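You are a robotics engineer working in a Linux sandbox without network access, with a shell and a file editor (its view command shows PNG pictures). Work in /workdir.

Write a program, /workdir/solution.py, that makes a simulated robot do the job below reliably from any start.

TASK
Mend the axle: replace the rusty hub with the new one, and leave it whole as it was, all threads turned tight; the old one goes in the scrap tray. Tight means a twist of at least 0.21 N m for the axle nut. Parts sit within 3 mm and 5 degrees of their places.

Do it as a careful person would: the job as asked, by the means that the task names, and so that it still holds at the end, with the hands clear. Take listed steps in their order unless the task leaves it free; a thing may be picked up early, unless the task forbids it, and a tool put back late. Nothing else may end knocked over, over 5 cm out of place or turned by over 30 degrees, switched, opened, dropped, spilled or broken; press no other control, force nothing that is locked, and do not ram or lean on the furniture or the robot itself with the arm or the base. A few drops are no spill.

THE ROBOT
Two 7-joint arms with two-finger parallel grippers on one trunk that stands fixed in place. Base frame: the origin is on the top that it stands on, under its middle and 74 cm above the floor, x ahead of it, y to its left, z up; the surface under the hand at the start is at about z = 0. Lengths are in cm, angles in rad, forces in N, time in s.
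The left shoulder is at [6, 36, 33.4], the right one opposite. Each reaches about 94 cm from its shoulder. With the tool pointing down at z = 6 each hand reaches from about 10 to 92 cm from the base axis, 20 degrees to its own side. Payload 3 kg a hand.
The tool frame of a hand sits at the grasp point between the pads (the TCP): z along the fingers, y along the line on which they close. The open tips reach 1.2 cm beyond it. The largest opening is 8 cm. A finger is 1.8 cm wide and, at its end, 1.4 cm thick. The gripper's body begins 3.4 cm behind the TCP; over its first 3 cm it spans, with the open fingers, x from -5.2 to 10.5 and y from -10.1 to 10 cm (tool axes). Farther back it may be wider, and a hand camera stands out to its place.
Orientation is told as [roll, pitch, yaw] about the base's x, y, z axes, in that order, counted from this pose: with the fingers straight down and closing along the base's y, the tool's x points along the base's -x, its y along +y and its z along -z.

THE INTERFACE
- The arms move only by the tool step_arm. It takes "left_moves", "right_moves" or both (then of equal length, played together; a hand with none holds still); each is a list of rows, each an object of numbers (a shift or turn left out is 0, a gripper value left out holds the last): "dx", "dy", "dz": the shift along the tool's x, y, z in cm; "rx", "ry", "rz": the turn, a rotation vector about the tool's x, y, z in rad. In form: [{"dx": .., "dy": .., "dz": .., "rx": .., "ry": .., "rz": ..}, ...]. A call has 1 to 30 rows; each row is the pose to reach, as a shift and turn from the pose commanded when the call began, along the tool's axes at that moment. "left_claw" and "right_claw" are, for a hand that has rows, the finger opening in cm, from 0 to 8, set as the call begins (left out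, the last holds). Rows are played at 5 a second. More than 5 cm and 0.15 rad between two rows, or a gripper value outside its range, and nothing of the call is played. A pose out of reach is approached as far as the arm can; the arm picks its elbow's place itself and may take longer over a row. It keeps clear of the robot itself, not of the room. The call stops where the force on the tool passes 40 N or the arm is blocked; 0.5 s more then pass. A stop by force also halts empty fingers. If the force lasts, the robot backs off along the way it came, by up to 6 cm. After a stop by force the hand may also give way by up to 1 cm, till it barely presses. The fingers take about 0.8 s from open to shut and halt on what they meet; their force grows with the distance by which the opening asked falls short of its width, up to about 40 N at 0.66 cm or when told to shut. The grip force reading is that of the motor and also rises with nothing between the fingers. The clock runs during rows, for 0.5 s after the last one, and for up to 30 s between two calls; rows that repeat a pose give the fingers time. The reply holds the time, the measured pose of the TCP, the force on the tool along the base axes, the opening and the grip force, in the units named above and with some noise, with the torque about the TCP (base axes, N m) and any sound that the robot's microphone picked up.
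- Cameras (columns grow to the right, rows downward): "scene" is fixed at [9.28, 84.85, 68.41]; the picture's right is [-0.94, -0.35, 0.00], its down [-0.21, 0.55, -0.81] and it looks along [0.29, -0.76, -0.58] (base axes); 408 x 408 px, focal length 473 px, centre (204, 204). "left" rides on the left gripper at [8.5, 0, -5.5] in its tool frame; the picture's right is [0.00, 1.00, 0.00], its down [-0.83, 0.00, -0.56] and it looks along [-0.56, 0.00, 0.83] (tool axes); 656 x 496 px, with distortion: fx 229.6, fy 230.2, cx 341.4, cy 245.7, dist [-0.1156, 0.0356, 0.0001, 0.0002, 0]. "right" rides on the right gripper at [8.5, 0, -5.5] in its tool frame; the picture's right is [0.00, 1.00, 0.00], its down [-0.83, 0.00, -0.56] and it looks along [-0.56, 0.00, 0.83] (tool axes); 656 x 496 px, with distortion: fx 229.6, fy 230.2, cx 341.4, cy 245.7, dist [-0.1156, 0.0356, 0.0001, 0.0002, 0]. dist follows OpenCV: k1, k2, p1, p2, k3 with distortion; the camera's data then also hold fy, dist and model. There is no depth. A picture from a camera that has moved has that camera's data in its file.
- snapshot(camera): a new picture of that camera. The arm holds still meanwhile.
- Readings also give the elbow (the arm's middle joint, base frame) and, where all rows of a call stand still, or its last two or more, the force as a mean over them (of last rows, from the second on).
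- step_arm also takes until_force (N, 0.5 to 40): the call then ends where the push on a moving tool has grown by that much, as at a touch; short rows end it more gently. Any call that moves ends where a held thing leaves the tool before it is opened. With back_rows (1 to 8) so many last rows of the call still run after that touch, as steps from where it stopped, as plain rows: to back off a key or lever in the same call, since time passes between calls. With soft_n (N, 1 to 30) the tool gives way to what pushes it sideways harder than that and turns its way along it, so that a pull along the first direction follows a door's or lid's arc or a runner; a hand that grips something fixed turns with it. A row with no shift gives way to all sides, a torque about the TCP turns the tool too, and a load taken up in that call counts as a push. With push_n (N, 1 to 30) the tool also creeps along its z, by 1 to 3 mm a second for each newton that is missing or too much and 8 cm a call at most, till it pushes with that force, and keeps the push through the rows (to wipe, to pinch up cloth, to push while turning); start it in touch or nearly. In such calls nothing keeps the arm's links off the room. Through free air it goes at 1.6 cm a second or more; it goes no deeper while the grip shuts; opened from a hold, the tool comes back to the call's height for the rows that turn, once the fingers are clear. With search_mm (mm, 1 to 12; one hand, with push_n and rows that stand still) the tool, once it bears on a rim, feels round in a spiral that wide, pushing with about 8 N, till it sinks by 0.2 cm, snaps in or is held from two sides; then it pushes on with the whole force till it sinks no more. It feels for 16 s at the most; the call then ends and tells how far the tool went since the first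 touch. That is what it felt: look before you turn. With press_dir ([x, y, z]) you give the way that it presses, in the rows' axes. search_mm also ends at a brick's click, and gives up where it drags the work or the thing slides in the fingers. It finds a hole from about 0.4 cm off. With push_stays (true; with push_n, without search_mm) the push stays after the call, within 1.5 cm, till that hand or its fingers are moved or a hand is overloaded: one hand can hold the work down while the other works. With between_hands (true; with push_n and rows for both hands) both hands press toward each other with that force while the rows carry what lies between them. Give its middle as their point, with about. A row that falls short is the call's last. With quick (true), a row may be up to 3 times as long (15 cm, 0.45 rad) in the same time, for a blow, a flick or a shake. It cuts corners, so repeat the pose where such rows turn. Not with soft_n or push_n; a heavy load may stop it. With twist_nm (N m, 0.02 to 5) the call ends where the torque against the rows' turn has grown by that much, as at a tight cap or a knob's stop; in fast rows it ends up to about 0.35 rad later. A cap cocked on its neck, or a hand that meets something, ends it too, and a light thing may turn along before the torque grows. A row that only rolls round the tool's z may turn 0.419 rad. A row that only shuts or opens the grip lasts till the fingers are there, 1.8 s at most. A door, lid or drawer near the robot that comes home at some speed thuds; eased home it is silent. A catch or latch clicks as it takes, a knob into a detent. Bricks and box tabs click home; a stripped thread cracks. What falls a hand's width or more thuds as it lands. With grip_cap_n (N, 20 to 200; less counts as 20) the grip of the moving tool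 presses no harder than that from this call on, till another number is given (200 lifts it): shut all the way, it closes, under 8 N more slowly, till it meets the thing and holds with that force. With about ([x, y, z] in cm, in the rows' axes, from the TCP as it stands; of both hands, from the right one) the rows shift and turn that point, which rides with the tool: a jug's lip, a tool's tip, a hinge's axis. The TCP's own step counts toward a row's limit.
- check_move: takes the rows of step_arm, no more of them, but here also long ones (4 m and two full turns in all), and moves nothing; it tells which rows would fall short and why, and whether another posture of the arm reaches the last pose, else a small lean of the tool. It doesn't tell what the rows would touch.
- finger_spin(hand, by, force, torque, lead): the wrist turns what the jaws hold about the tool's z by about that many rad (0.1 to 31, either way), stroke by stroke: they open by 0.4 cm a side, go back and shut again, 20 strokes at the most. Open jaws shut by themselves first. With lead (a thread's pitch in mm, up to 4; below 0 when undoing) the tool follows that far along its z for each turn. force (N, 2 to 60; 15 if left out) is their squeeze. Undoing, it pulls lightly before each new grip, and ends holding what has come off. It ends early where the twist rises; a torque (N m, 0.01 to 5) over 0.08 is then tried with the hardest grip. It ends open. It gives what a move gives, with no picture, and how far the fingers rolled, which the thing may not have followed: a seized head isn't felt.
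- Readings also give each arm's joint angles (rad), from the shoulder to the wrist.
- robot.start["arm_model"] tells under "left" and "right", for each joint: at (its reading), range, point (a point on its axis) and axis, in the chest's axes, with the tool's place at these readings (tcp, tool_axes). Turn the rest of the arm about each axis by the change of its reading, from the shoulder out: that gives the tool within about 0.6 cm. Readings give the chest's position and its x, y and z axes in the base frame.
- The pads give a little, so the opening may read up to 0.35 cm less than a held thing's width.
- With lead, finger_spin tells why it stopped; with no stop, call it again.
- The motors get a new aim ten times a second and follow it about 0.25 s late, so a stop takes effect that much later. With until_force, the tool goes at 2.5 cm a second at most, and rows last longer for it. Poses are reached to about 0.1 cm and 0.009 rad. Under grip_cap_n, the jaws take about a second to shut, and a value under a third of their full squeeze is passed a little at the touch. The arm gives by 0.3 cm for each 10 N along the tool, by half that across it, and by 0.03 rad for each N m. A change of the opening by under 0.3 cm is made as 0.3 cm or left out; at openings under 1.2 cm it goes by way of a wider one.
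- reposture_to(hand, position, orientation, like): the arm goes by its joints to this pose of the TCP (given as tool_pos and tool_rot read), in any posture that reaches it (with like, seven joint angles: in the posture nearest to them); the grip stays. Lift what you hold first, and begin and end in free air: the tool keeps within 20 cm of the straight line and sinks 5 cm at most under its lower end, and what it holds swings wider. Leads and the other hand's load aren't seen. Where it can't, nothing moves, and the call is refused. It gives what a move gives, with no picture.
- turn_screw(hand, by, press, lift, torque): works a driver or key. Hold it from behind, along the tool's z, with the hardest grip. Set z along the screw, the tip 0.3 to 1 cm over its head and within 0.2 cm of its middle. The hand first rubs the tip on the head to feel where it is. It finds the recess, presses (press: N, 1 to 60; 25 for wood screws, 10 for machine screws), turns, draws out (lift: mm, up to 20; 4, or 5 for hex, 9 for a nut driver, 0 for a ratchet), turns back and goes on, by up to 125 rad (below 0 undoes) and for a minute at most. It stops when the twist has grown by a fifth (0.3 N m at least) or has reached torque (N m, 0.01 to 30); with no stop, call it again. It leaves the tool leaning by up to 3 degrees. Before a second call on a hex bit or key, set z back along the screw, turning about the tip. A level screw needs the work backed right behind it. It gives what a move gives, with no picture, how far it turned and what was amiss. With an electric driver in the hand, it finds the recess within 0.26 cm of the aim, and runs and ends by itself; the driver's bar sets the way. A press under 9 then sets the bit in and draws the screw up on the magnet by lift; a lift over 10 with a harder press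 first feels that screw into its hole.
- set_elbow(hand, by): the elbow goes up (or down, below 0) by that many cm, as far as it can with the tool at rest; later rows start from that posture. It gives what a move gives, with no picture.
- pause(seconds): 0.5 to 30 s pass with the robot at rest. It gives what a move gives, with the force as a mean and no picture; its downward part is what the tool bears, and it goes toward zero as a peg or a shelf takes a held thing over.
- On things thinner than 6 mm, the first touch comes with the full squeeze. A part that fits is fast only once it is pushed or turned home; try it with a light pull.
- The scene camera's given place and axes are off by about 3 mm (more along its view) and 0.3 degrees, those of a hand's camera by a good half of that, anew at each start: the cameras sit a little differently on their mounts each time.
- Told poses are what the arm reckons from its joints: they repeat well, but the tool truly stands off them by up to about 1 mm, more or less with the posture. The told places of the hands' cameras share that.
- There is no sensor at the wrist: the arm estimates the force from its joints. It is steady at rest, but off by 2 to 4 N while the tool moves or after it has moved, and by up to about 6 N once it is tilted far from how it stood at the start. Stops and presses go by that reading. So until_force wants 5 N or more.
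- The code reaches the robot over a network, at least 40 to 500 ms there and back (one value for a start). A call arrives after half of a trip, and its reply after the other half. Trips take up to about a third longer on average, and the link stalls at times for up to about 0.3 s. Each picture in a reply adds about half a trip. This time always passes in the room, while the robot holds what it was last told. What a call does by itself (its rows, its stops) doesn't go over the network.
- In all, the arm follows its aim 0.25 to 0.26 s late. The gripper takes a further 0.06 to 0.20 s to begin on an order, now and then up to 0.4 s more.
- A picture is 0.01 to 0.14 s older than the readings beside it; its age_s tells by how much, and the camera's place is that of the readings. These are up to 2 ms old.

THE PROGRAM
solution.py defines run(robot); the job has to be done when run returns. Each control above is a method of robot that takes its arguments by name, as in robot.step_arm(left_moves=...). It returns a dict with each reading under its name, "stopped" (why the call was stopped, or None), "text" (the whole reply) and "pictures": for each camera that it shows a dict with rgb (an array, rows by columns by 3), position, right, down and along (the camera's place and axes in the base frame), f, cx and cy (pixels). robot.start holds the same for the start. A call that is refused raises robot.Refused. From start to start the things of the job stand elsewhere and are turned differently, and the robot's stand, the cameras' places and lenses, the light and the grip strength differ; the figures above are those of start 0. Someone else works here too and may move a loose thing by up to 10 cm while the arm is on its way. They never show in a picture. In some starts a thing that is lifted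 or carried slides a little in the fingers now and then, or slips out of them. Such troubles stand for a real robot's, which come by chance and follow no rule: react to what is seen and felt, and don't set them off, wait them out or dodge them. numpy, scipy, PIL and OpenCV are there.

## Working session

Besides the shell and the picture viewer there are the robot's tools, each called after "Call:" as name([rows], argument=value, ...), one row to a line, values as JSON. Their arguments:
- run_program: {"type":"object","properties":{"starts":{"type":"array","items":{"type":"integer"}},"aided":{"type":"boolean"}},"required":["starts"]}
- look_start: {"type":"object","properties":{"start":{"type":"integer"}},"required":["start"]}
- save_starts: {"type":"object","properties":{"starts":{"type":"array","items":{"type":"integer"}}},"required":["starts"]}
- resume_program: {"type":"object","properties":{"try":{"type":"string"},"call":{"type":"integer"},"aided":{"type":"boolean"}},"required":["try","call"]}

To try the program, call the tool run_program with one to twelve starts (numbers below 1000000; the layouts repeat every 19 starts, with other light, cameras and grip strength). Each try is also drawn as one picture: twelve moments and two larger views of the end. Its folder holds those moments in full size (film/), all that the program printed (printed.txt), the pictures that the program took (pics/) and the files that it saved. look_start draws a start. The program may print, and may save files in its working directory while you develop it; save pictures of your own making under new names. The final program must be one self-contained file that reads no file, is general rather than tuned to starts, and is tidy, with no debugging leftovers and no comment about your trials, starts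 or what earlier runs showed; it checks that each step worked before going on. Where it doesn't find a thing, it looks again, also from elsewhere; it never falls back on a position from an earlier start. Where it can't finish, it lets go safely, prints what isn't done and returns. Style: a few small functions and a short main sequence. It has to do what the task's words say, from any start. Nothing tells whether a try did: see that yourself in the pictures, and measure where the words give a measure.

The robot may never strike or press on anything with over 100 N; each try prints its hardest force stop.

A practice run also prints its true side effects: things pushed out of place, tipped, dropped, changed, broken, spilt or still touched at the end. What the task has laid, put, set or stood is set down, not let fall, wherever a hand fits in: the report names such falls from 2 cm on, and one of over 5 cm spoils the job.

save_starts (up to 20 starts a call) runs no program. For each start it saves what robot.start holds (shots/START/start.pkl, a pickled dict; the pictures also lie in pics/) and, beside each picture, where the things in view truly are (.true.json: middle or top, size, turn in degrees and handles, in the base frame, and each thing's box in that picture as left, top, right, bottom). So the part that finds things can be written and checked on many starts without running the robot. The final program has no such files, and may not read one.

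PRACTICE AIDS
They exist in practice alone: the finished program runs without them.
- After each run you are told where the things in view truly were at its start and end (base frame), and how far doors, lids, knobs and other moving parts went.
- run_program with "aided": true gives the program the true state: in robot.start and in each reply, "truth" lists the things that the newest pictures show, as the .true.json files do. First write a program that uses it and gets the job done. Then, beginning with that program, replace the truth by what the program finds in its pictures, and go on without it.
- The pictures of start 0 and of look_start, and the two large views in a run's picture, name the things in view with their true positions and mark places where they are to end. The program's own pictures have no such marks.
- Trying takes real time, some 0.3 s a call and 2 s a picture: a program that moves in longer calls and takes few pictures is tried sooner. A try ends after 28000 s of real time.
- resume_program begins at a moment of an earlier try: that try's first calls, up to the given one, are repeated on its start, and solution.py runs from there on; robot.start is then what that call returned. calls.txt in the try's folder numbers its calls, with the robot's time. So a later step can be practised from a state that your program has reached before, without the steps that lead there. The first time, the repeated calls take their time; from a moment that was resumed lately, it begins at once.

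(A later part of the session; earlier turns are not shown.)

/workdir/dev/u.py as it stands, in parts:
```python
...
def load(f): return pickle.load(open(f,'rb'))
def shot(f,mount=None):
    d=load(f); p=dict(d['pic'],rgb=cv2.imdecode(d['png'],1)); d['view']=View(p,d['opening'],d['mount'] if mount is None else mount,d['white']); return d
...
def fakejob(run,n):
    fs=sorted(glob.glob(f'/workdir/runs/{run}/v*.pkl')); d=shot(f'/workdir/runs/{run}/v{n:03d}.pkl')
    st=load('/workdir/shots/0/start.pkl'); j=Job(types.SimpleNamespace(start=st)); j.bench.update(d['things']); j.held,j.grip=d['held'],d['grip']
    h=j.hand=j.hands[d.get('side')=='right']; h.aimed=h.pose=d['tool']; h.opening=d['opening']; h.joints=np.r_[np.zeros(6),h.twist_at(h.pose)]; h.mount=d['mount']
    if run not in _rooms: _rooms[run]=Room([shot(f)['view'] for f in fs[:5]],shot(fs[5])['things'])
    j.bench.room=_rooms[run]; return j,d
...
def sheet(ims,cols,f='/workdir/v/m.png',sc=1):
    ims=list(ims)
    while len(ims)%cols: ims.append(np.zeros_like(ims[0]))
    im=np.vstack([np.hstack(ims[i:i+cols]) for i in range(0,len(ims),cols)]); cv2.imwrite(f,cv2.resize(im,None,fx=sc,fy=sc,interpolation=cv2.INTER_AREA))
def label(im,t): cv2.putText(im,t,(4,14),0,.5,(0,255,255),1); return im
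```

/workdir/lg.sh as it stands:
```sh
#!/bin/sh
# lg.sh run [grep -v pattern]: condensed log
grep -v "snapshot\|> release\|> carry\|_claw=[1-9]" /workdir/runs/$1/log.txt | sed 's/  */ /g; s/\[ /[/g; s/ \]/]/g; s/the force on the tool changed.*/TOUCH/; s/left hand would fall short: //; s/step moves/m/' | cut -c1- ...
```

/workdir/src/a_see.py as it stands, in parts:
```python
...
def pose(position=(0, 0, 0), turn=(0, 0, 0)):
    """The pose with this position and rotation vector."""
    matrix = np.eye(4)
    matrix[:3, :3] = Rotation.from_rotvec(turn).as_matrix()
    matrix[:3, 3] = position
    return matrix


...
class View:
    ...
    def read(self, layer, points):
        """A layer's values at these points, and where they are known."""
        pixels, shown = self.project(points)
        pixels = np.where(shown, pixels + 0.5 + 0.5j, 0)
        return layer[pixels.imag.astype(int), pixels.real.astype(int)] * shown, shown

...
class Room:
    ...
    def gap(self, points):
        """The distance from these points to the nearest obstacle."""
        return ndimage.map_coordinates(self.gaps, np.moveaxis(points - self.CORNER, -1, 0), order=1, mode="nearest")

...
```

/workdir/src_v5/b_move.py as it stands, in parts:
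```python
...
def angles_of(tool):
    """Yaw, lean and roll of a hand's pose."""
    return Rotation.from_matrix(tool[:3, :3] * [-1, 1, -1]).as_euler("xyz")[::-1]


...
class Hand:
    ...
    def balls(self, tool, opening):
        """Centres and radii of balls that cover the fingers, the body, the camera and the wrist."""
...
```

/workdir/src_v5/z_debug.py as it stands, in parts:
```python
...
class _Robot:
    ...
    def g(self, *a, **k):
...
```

View /workdir/v/m.png

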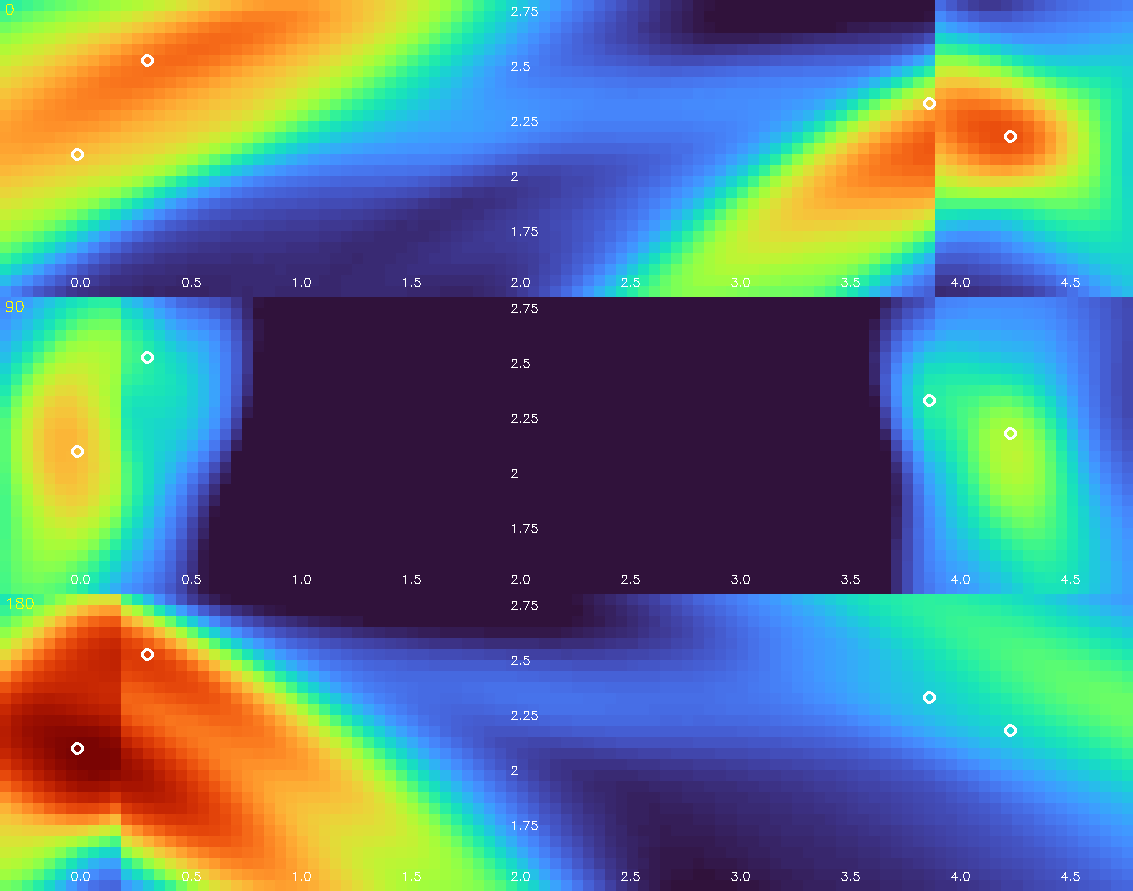

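```bash
cd /workdir && sed 's/  */ /g; s/\[ /[/g' runs/038_start20/log.txt | awk '$1>=366' | grep -v snapshot | cut -c1-230 | head -60; echo; ./lg.sh 038_start18 200 | grep -B12 -A6 "hand met" | head -40
```

```text
366 912.5 stepR moves=10 force=8 [21.23 -15.81 5.12] [0. 0.65 2.67] F [1. -2. -0.] op 7.97 the force on the tool passed its limit at 69 N (the readings
367 912.5 measure rusty hub True m=0.62 at [21.12 -15.77 2.96] yaw 71 tilt 180 ERR [-0.08 0.03 -0.04] true tilt 180 yaw 45.0
368 914.4 stepR moves=3 [21.11 -15.7 5.12] [0. 0.65 2.81] F [2. -2. -0.] op 7.97 
369 916.1 stepR moves=1 _claw=0 [21.11 -15.71 5.11] [0. 0.65 2.8 ] F [2. -1. 1.] op 5.98 
369 916.1 SETBACK the fingers did not get hold of it
369 916.1 > recover rusty hub 
370 917.2 stepR moves=1 _claw=7.58 [21.1 -15.71 5.11] [0. 0.65 2.8 ] F [2. -2. 0.] op 7.57 
371 918.3 stepR moves=3 [21.12 -15.71 8.09] [0. 0.65 2.8 ] F [0. -3. -2.] op 7.57 right hand out of reach, approached as far as the arm can: r 
372 919.5 stepR moves=10 [21.17 -15.74 8.53] [0. 0.65 2.8 ] F [-0. -2. -4.] op 7.57 right hand out of reach, approached as far as the arm can: r 
373 925.1 stepR moves=24 [59.97 -23.98 42.95] [0. 0. -0.] F [-0. 1. -1.] op 7.57 q [0.6 -0. -0.3 1.9 -0. 1.3 0.2] 
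374 926.9 repoR [59.97 -23.93 42.96] [-0. 0. -0.] F [1. 0. 0.] op 7.57 q [0.1 -0. 0.1 1.9 0. 1.3 0.2] 
374 926.9 > find rusty hub 
375 928.0 stepR moves=1 _claw=8 [60.06 -24.01 42.95] [-0. 0. -0.] F [1. -1. -1.] op 7.97 
377 932.5 stepR moves=18 [22.57 -13.84 26.06] [0. 0.6 0.94] F [-0. 2. 3.] op 7.97 q [0.4 -0.4 0.5 2.6 0.1 1.5 -0.1] 
380 939.8 stepR moves=17 [15.38 -10.36 25.23] [-0. 0. -0.77] F [1. -0. 0.] op 7.97 q [0.5 -1.1 0.8 2.9 0.8 1.3 1.4] 
381 941.6 set_R by=20 [15.34 -10.44 25.23] [-0. 0. -0.77] F [1. -0. -1.] op 7.97 q [1.1 -0.8 0.1 3. 0.1 1. 1.9] 
384 946.2 stepR moves=17 [22.8 -12.32 25.13] [0. -0. 1.12] F [0. 2. 0.] op 7.97 q [1.3 -0.8 -0.4 2.9 -0.4 1. 0.1] 
385 947.3 set_R by=20 [22.81 -12.34 25.12] [0. -0. 1.12] F [-0. 1. -1.] op 7.97 q [1.2 -0.8 -0.3 3. -0.3 1. 0. ] 
388 952.9 stepR moves=22 [28.46 -12.84 25.2 ] [0. 0. -2.75] F [-1. -1. -1.] op 7.97 q [1.7 -0.9 -0.9 2.8 -0.8 1.1 -2.1] 
389 954.5 set_R by=20 [28.47 -12.86 25.25] [-0. 0. -2.75] F [0. -0. 0.] op 7.97 q [1.1 -0.6 -0.3 2.9 -0.2 0.9 -2.6] 
390 954.5 refines [21.08 -15.92 0.39] 0.71/180 0.44/0 0.44/0 0.44/0 0.44/0 0.72/180 0.39/0 0.40/11 0.61/171 0.40/10 0.62/170 => 0.72 [21.18 -15.74 2.8 ] 3
390 954.5 < find rusty hub None at [21.18 -15.74 2.8 ] yaw 29 tilt 180 ERR [-0.02 -0.04 -0.2 ] true tilt 180 yaw 45.0 cpu 138
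390 954.5 > scrap rusty hub 
392 977.1 stepR moves=23 [19.25 -15.48 21.96] [-0.01 0.6 0.99] F [-0. 2. 2.] op 7.97 q [0.5 -0.4 0.5 2.7 0.1 1.4 -0.1] 
393 977.1 > check tray 
394 977.1 measure tray True m=0.91 at [17.57 -17.38 1.76] yaw 61 tilt 0 ERR [-0.43 0.12 -0.04] true tilt 0 yaw -119.0
394 977.1 > take rusty hub at [21.18 -15.74 2.8 ] yaw 29 tilt 180 ERR [-0.02 -0.04 -0.2 ] true tilt 180 yaw 45.0
396 980.9 stepR moves=11 [21.22 -15.72 8.57] [0. 0.65 2.08] F [1. -1. 1.] op 7.97 
397 980.9 measure rusty hub True m=0.61 at [21.17 -15.75 2.86] yaw 34 tilt 180 ERR [-0.03 -0.05 -0.14] true tilt 180 yaw 45.0
398 982.5 stepR moves=2 [21.17 -15.78 8.69] [-0. 0.65 2.17] F [-0. -3. 2.] op 7.97 
399 985.3 stepR moves=10 force=8 [21.18 -15.72 5.13] [-0. 0.65 2.17] F [0. -3. 3.] op 7.97 the force on the tool changed by as much as was asked; the c
400 985.3 measure rusty hub True m=0.61 at [21.17 -15.73 2.94] yaw 62 tilt 180 ERR [-0.03 -0.03 -0.06] true tilt 180 yaw 45.0
401 987.8 stepR moves=6 [21.18 -15.73 5.13] [0. 0.65 2.65] F [0. -2. 2.] op 7.97 
402 989.5 stepR moves=1 _claw=0 [21.18 -15.73 5.13] [0. 0.65 2.65] F [1. -1. 2.] op 5.83 
403 990.6 stepR moves=2 [21.1 -15.82 5.85] [0.01 0.65 2.66] F [1. -2. -11.] op 5.83 the arm was blocked (arm near the robot's body); the command
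403 990.6 SETBACK the arm was stopped (stopped in row 2 (right hand): the arm was blocked (arm near the robot's body); the commanded pose is now the measured one)
403 990.6 > recover rusty hub 
404 991.8 stepR moves=2 [21.1 -15.8 5.94] [0. 0.65 2.66] F [1. -1. -11.] op 5.83 the arm was blocked (arm near the robot's body); the command
404 991.8 SETBACK the arm was stopped (stopped in row 1 (right hand): the arm was blocked (arm near the robot's body); the commanded pose is now the measured one)
404 991.8 > recover rusty hub 
405 993.0 stepR moves=2 [21.06 -15.79 5.99] [0. 0.65 2.66] F [2. -1. -13.] op 5.83 the arm was blocked (arm near the robot's body); the command
405 993.0 SETBACK the arm was stopped (stopped in row 1 (right hand): the arm was blocked (arm near the robot's body); the commanded pose is now the measured one)
405 993.0 > recover rusty hub 
406 994.2 stepR moves=2 [21.07 -15.76 6.07] [0. 0.65 2.66] F [3. -2. -11.] op 5.83 the arm was blocked (arm near the robot's body); the command
406 994.2 SETBACK the arm was stopped (stopped in row 1 (right hand): the arm was blocked (arm near the robot's body); the commanded pose is now the measured one)
406 994.2 END cpu 138.545644967

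223 550.4 > take nut at [39.51 52.87 0.77] yaw 11 tilt 180 ERR [0.01 -0.03 0.07] true tilt 180 yaw 71.0
226 557.4 m=6 [39.52 52.89 4.64] [0. -0.4 -1.37] F [-1. 1. 1.] op 5.78 
227 557.4 measure nut True m=0.80 at [39.51 52.76 0.82] yaw 23 tilt 180 ERR [0.01 -0.14 0.12] true tilt 180 yaw 71.0
228 559.0 m=3 [39.44 52.77 4.64] [0. -0.4 -1.18] F [-1. 0. 1.] op 5.78 
229 561.3 m=8 force=8 [39.5 52.82 1.81] [0. -0.4 -1.18] F [0. -0. 0.] op 5.78 
230 561.3 measure nut True m=0.82 at [39.49 52.91 0.89] yaw 13 tilt 180 ERR [-0.01 0.01 0.19] true tilt 180 yaw 71.0
231 562.9 m=3 [39.45 52.92 1.92] [0. -0.4 -1.34] F [-1. -1. -0.] op 5.78 
232 564.2 m=1 _claw=0 [39.45 52.93 1.92] [0. -0.4 -1.34] F [-1. -1. -0.] op 2.92 
233 565.2 m=2 [39.5 52.89 3.36] [0. -0.4 -1.34] F [-1. -1. -2.] op 2.92 
233 565.2 > set_down nut 
235 571.1 m=19 [40.97 53.11 11.49] [0. 0.9 0.19] F [1. 2. -1.] op 2.92 q [0.5 0.7 -0.9 2.1 0.3 1.5 -0.5] 
236 573.2 m=19 force=8 [40.96 53.13 9.01] [0. 0.9 0.19] F [-0. 3. -1.] op 2.92 q [0.5 0.8 -0.9 2.1 0.3 1.5 -0.5] the arm was blocked; the commanded pose is now the measured 
236 573.2 SETBACK the hand met something
236 573.2 > recover nut 
237 574.2 m=2 [41. 53.13 10.52] [0. 0.9 0.19] F [-1. 4. -3.] op 2.92 
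237 574.2 > set_down nut 
239 577.8 m=7 [40.98 53.19 11.53] [0. 0.9 0.19] F [-0. 1. 0.] op 2.92 
240 577.8 PRACTICE DROP nut at [41.05 53.16 9.35]
242 581.8 m=19 force=8 [41.06 53.2 8.47] [0. 0.9 0.2] F [-1. 3. 0.] op 0.0 q [0.5 0.8 -0.9 2.1 0.3 1.5 -0.5] practice: it left the tool
```

View /workdir/runs/038_start20/film.png

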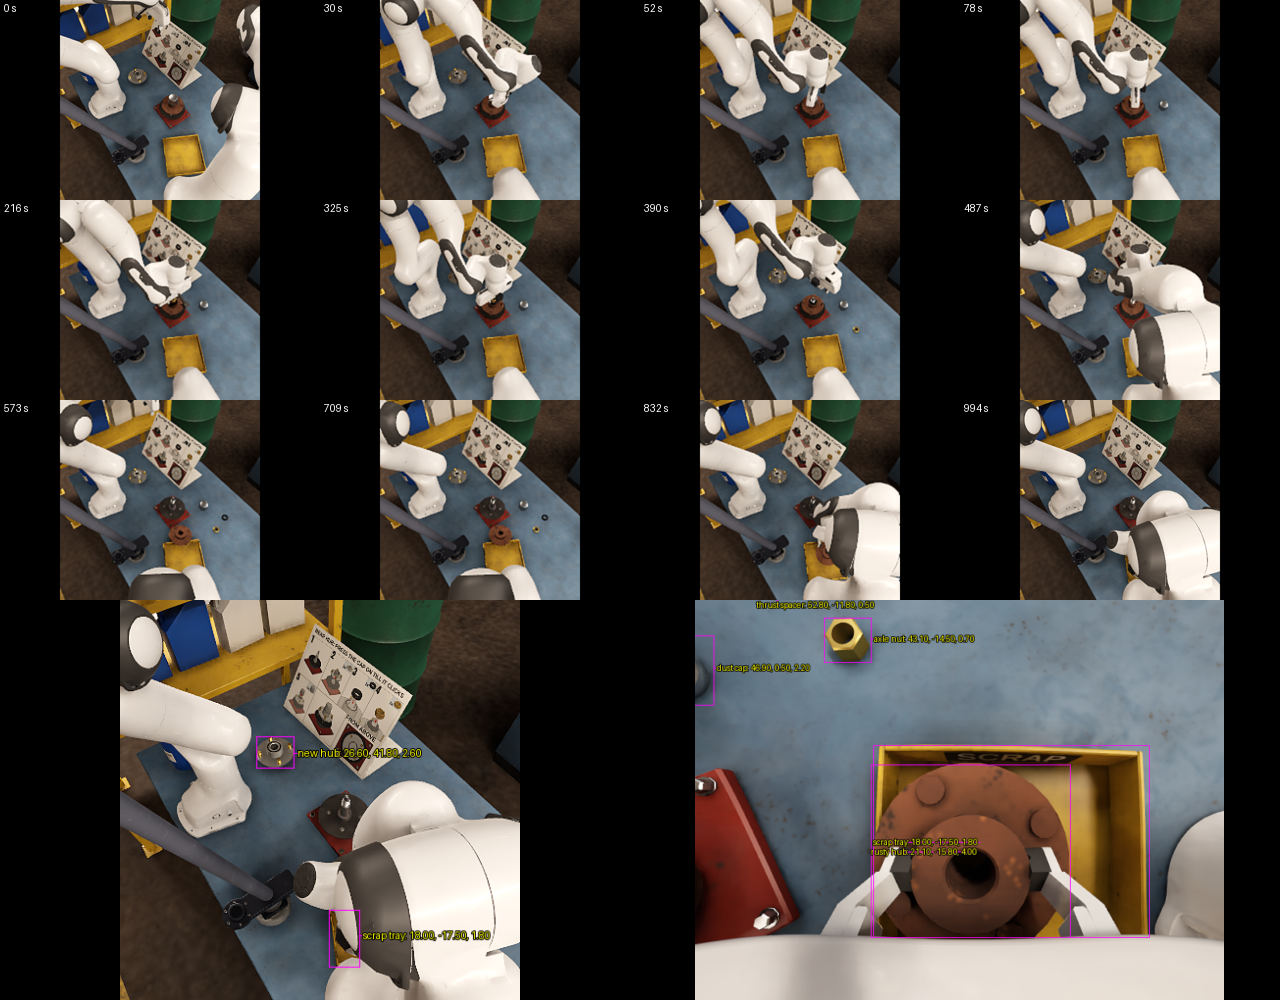

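```bash
cd /workdir && cat > dev/t51.py <<'EOF'
import pickle,glob,sys
for run in sorted(glob.glob('/workdir/runs/'+sys.argv[1]+'*')):
    last={}
    for f in sorted(glob.glob(run+'/v*.pkl')):
        d=pickle.load(open(f,'rb'))
        for t in d['truth'] or []:
            if t['name'] in ('dust cap','axle nut','thrust spacer','rusty hub','new hub') or 'centre' not in t: continue
            c=t['centre']; n=int(f[-7:-4])
            if t['name'] in last and max(abs(a-b) for a,b in zip(c,last[t['name']][0]))>0.15: print(run[-11:],t['name'],last[t['name']],'->',c,n)
            last[t['name']]=(c,n)
EOF
python3 dev/t51.py 038
```

```text
038_start13 scrap tray ([23.8, -14.3, 1.8], 170) -> [23.8, -14.0, 1.8] 183
038_start13 scrap tray ([23.8, -14.0, 1.8], 396) -> [24.5, -13.5, 1.8] 401
038_start13 scrap tray ([24.5, -13.5, 1.8], 407) -> [24.4, -13.9, 1.8] 422
038_start18 wheel hub leaflet ([52.6, 18.4, 13.3], 117) -> [52.6, 17.0, 13.3] 156
038_start18 wheel hub leaflet ([52.6, 17.0, 13.3], 230) -> [52.6, 16.5, 13.3] 251
038_start20 scrap tray ([19.1, -15.2, 1.8], 188) -> [17.7, -17.4, 1.8] 202
038_start20 scrap tray ([17.7, -17.4, 1.8], 285) -> [18.0, -17.6, 1.8] 302
038_start22 scrap tray ([41.4, -12.5, 1.8], 170) -> [40.3, -12.4, 1.8] 186
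038_start22 scrap tray ([40.3, -12.4, 1.8], 338) -> [40.7, -12.5, 1.8] 342
```

```bash
cd /workdir && sed 's/  */ /g; s/\[ /[/g' runs/038_start18/log.txt | awk '$1>=117 && $1<=157' | grep -v "snapshot\|_claw=[1-9]" | cut -c1-190; sed 's/  */ /g; s/\[ /[/g' runs/038_start13/log.txt | awk '$1>=394 && $1<=423' | grep -v "snapshot\|_claw=[1-9]" | cut -c1-190; sed -n '/^def run/,$p' src/d_job.py | head -0
```

```text
117 385.3 measure nut True m=0.68 at [45.98 48.77 1.65] yaw -127 tilt 90 ERR [-0.02 -0.03 0.15] true tilt 90 yaw -126.0
118 386.9 step moves=1 _claw=0 [45.94 48.84 1.79] [0. -0.4 -0.65] F [-0. -0. -0.] op 3.37 
119 388.0 step moves=2 [45.9 48.81 3.33] [0. -0.4 -0.65] F [-0. -0. -1.] op 3.37 
119 388.0 > set_down nut 
121 388.0 PRACTICE DROP nut at [42.8 51.28 11.48]
123 393.2 step moves=15 [41.92 51.92 13.3 ] [-0. 0.49 -0.06] F [1. 0. -1.] op 0.0 q [0.5 0.2 -0.9 2.4 -0. 1. -0.4] practice: it left the tool
123 393.2 SETBACK it slipped out of the fingers
123 393.2 > recover nut 
125 395.5 step moves=3 [41.92 51.96 17.38] [-0. 0.49 -0.06] F [-0. 1. -1.] op 1.6 
126 397.8 step moves=8 [42.02 51.89 42.98] [-0. 0.49 -0.06] F [0. 2. -1.] op 1.6 
127 400.6 step moves=10 [59.99 23.87 42.86] [0. 0. 0.] F [1. 0. -2.] op 1.6 
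128 402.7 repo [59.99 24. 43. ] [0. 0. 0.] F [1. 0. -1.] op 1.6 q [0.3 -0. -0.1 1.9 -0. 1.3 0.2] 
128 402.7 > find nut 
131 408.0 step moves=15 [44.51 52.8 25.96] [-0.01 0.6 0.41] F [-1. 1. -3.] op 7.99 q [-0. 0.1 -0.4 2.1 0. 1.5 -0. ] 
134 411.8 step moves=13 [47.46 50.98 9.09] [0. 0.01 1.05] F [2. 2. 1.] op 7.99 q [0.1 0.2 -0.4 2.6 0.2 0.4 0.5] 
137 415.5 step moves=13 [43.73 52.38 9.11] [0. -0. -0.35] F [1. -0. -1.] op 7.99 q [-0.2 0.1 -0.2 2.7 0.1 0.3 -0.8] 
140 419.2 step moves=13 [48.3 54.91 9.09] [-0.01 0. -1.75] F [-0. -1. -0.] op 7.99 q [-0.4 0.2 0. 2.5 -0. 0.4 -2.2] 
141 419.2 refines [47.5 51. 0. ] 0.81/0 0.81/0 0.81/0 0.81/0 0.81/0 0.81/0 0.81/0 0.81/0 => 1.11 [47.5 50.82 0.78] 3
141 419.2 < find nut None at [47.5 50.82 0.78] yaw 75 tilt 180 ERR [1.5 2.02 -0.72] true tilt 90 yaw -126.0 cpu 35
141 419.2 > take_off nut 
141 419.2 > take nut at [47.5 50.82 0.78] yaw 75 tilt 180 ERR [1.5 2.02 -0.72] true tilt 90 yaw -126.0
144 425.8 step moves=6 [47.48 50.77 4.64] [0. -0.4 -1.31] F [1. 1. 0.] op 5.78 
145 425.8 measure nut True m=0.78 at [47.45 50.87 0.92] yaw 66 tilt 180 ERR [1.45 2.07 -0.58] true tilt 90 yaw -126.0
146 427.4 step moves=3 [47.45 50.84 4.76] [0. -0.4 -1.46] F [1. -0. 0.] op 5.78 
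147 429.7 step moves=8 force=8 [47.47 50.85 1.86] [0. -0.4 -1.46] F [0. 0. -0.] op 5.78 
148 429.7 measure nut True m=0.78 at [47.44 50.9 0.89] yaw 73 tilt 180 ERR [1.44 2.1 -0.61] true tilt 90 yaw -126.0
149 431.1 step moves=2 [47.39 50.94 1.86] [0. -0.4 -1.35] F [1. -1. -1.] op 5.78 
150 432.3 step moves=1 _claw=0 [47.39 50.94 1.85] [0. -0.4 -1.35] F [1. -1. -1.] op 2.92 
151 433.4 step moves=2 [47.4 50.93 3.42] [0. -0.4 -1.35] F [1. -1. -2.] op 2.92 
151 433.4 > set_down nut 
153 439.4 step moves=19 [40.92 53.1 11.49] [0. 0.91 0.2 ] F [-1. 2. -0.] op 2.92 q [0.3 0.6 -0.7 2.1 0.1 1.5 -0.3] 
154 443.8 step moves=19 force=8 [40.94 53.1 3.58] [0. 0.9 0.2] F [-1. 2. -1.] op 2.92 q [0.2 0.7 -0.6 2.1 0.2 1.4 -0.4] 
155 445.1 set_ by=20 [40.92 53.13 3.58] [0.01 0.9 0.2 ] F [-1. 4. -2.] op 2.92 q [-0. 0.7 -0.3 2.1 0. 1.3 -0.2] 
156 445.1 grip nut True e=0.73 change [0.02 -0.07 0.04 -0.01 -0.01 -0. ] at [39.99 52.91 3.25] yaw 127 tilt 106 ERR [0.09 0.01 0.05] true tilt 105 yaw -79.0
157 446.4 step moves=2 [40.91 53.21 3.22] [-0.02 0.91 0.18] F [-0. 3. -2.] op 2.92 
394 1099.0 step moves=2 [32.39 -3.22 7.79] [-0. 0.65 -0.79] F [-1. -2. -0.] op 7.48 
395 1102.0 step moves=12 force=8 [32.39 -3.16 2.92] [-0. 0.65 -0.79] F [-1. -2. -0.] op 7.48 
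396 1102.0 measure cap True m=0.82 at [32.43 -3.11 2.46] yaw -0 tilt 180 ERR [0.03 -0.01 0.26] true tilt 180 yaw 144.0
397 1103.3 step moves=2 [32.39 -3.15 2.92] [0. 0.64 -0.79] F [-0. -2. 0.] op 7.48 
398 1108.9 step moves=1 _claw=0 [32.33 -3.14 2.93] [-0.01 0.64 -0.81] F [-4. -3. -1.] op 5.38 
398 1108.9 SETBACK the fingers did not get hold of it
398 1108.9 > recover cap 
400 1111.5 step moves=4 [32.39 -3.08 7.95] [0.01 0.64 -0.78] F [0. -2. -2.] op 6.98 
400 1111.5 > check cap 
401 1111.5 measure cap True m=0.83 at [32.97 -3.14 2.49] yaw 0 tilt 180 ERR [0.07 -0.04 0.29] true tilt 180 yaw 150.0
401 1111.5 > put_on cap 
401 1111.5 > take cap at [32.97 -3.14 2.49] yaw 0 tilt 180 ERR [0.07 -0.04 0.29] true tilt 180 yaw 150.0
404 1116.7 step moves=15 [32.94 -3.1 7.79] [0. 0.38 -2.36] F [1. 0. -1.] op 7.48 q [0.6 0.4 0.4 2.4 -0.8 0.7 -0.7] 
405 1116.7 measure cap True m=0.65 at [32.96 -3.11 2.5 ] yaw 0 tilt 180 ERR [0.06 -0.01 0.3 ] true tilt 180 yaw 150.0
406 1120.0 step moves=12 force=8 [32.99 -3.09 2.96] [0. 0.38 -2.35] F [1. -1. 1.] op 7.48 
407 1120.0 measure cap True m=0.66 at [32.95 -3.12 2.48] yaw 0 tilt 180 ERR [0.05 -0.02 0.28] true tilt 180 yaw 150.0
408 1122.0 step moves=1 _claw=0 [33.01 -3.07 2.89] [0. 0.38 -2.36] F [2. 3. -0.] op 4.54 
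409 1123.0 step moves=2 [32.99 -3.12 4.42] [0. 0.38 -2.36] F [4. 1. -2.] op 4.54 
409 1123.0 > set_down cap 
411 1123.0 PRACTICE DROP cap at [38.86 -5.61 7.06]
413 1132.6 step moves=24 [39.84 -5.98 7.2 ] [0. -0.04 -0.77] F [-0. -0. -1.] op 0.0 q [0.6 0.4 0.2 2.3 -0.3 0.4 0.3] practice: it left the tool
413 1132.6 SETBACK it slipped out of the fingers
413 1132.6 > recover cap 
415 1135.2 step moves=4 [39.84 -5.96 12.17] [0. -0.04 -0.77] F [0. -2. -2.] op 1.6 
416 1137.6 step moves=9 [39.81 -5.92 43.02] [0. -0.04 -0.77] F [0. -2. -1.] op 1.6 
417 1140.3 step moves=10 [60.09 24.01 43. ] [0. 0. 0.] F [0. -1. 0.] op 1.6 
418 1141.4 repo [59.98 24.02 42.96] [0. 0. -0.] F [1. -1. -1.] op 1.6 q [0.2 -0. 0. 1.9 0. 1.3 0.2] 
418 1141.4 > find cap 
421 1146.6 step moves=15 [41.03 -7.62 26.05] [0. 0.6 -0.89] F [-1. -1. 0.] op 8.0 q [0.6 0.5 0.4 1.5 -0.1 1.7 0.1] 
```

View /workdir/runs/038_start18/film.png

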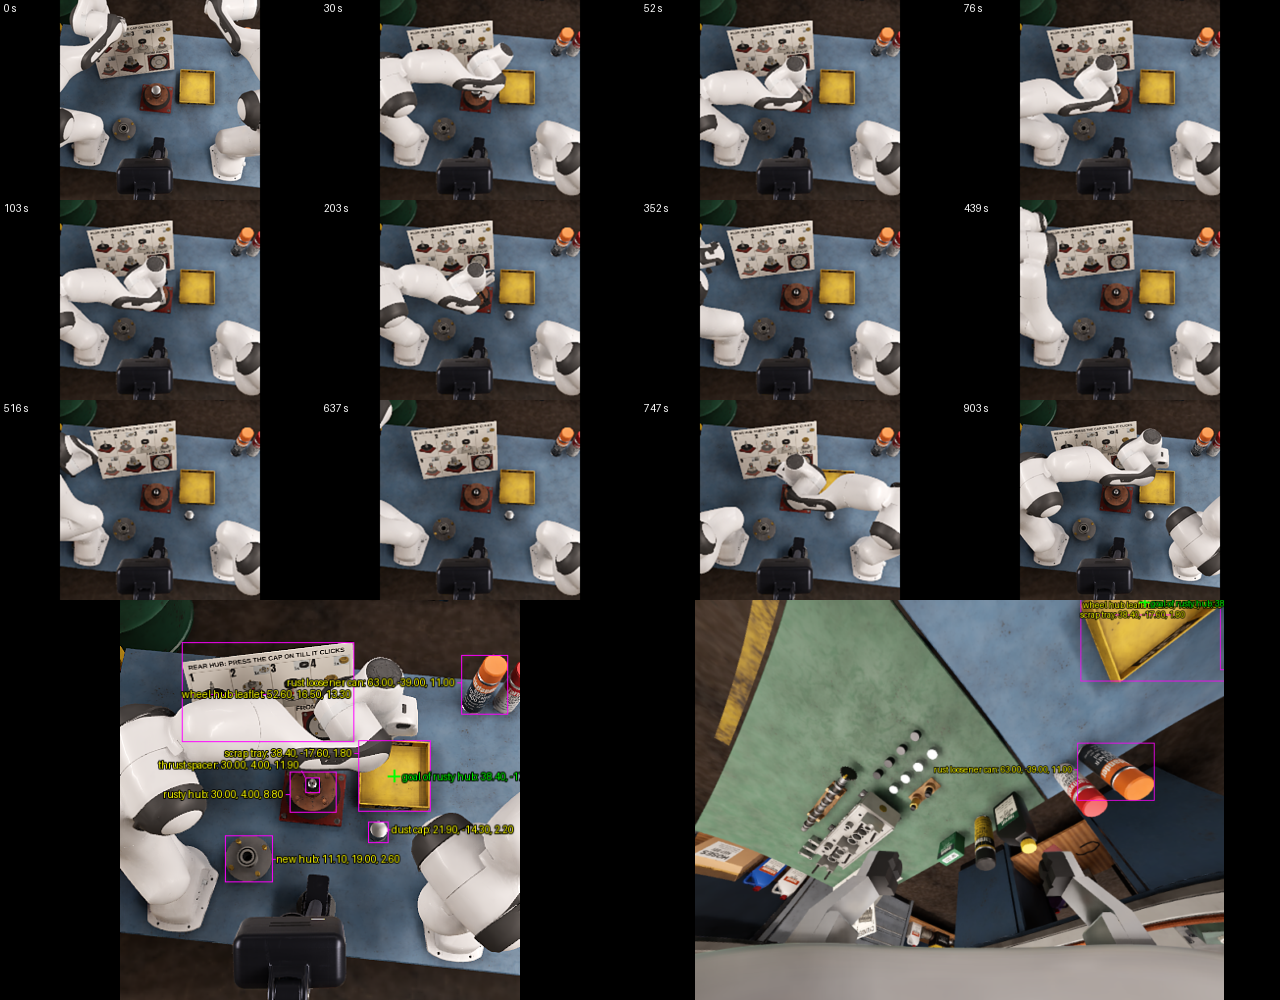

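```bash
cd /workdir && cat > dev/t52.py <<'EOF'
exec(open('/workdir/dev/u.py').read())
run='038_start18'; ims=[]
for n in (117,132,135,138,141,145,148,156,227,230):
    j,d=fakejob(run,n); h=j.hand; pts,r=h.balls(h.pose,h.opening); g=j.bench.room.gap(pts)-1-r; k=g.argmin()
    print(n,h.pose[:3,3],angles_of(h.pose),g[k].round(1),pts[k],[t['centre'] for t in d['truth'] if 'leaf' in t['name']])
    if n in (117,145,148,156,227,230): ims.append(label(np.ascontiguousarray(d['view'].picture['rgb'][...,::-1]),str(n)))
print(next(t for t in shot(f'/workdir/runs/{run}/v004.pkl')['truth']+shot(f'/workdir/runs/{run}/v007.pkl')['truth'] if 'leaf' in t['name']))
R=j.bench.room; H=(R.gaps==0).sum(2)
for x in range(44,64,2): print(x,H[x+8,30+55:48+55])
sheet(ims,3,sc=.65)
EOF
python3 dev/t52.py
```

```text
117 [45.94 48.84  1.78] [-0.65 -0.4   0.  ] 2.0 [42.15 42.91  8.09] [[52.6, 18.4, 13.3]]
132 [44.51 52.8  25.96] [ 0.41  0.6  -0.01] 4.9 [51.43 46.35 29.38] []
135 [47.46 50.98  9.09] [1.05 0.01 0.  ] 1.8 [44.62 43.07 14.83] []
138 [43.73 52.38  9.11] [-0.35 -0.    0.  ] 3.6 [44.11 44.78 14.72] []
141 [48.3  54.91  9.09] [-1.75  0.   -0.  ] 2.7 [43.6  43.95 30.11] []
145 [47.48 50.77  4.64] [-1.31 -0.4   0.  ] 4.6 [41.87 47.14 25.04] []
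148 [47.47 50.85  1.86] [-1.46 -0.4   0.  ] 3.5 [43.04 47.5  22.74] []
156 [40.92 53.13  3.58] [0.2 0.9 0. ] 0.6 [54.98 46.01 23.39] [[52.6, 17.0, 13.3]]
227 [39.52 52.89  4.64] [-1.37 -0.4   0.  ] 3.5 [37.53 62.49 27.64] [[52.6, 17.0, 13.3]]
230 [39.5  52.82  1.81] [-1.18 -0.4   0.  ] 4.1 [35.69 61.85 24.81] [[52.6, 17.0, 13.3]]
{'name': 'wheel hub leaflet', 'centre': [52.6, 18.4, 13.3], 'size': [42.0, 19.3, 26.5], 'yaw': -76.0, 'tilt': 0, 'foot_top_z': [0.0, 26.5]}
44 [19 19 18 17 16 15 15 14 13  0  0  0  0  0  0  0  0  0]
46 [29 29 27 26 24 22 21 19 17  0  0  0  0  0  0  0  0  0]
48 [29 29 29 29 28 27 25 23 21  0  0  0  0  0  0  0  0  0]
50 [29 29 29 29 29 29 29 28 26 24  0  0  0  0  0  0  0  0]
52 [29 29 29 29 29 29 29 29 29 29  0  0  0  0  0  0  0  0]
54 [29 29 29 28 28 27 27 27 14 14 13  0  0  0  0  0  0  0]
56 [29 29 26 25 25 24 24  8  7  6  6  0  0  0  0  0  0  0]
58 [29 29 29 29 22 21  1  1  0  0  0  0  0  0  0  0  0  0]
60 [29 29 29 29 29  0  0  0  0  0  0  0  0  0  0  0  0  0]
62 [29 29 29 29 29  0  0  0  0  0  0  0  0  0  0  0  0  0]
```

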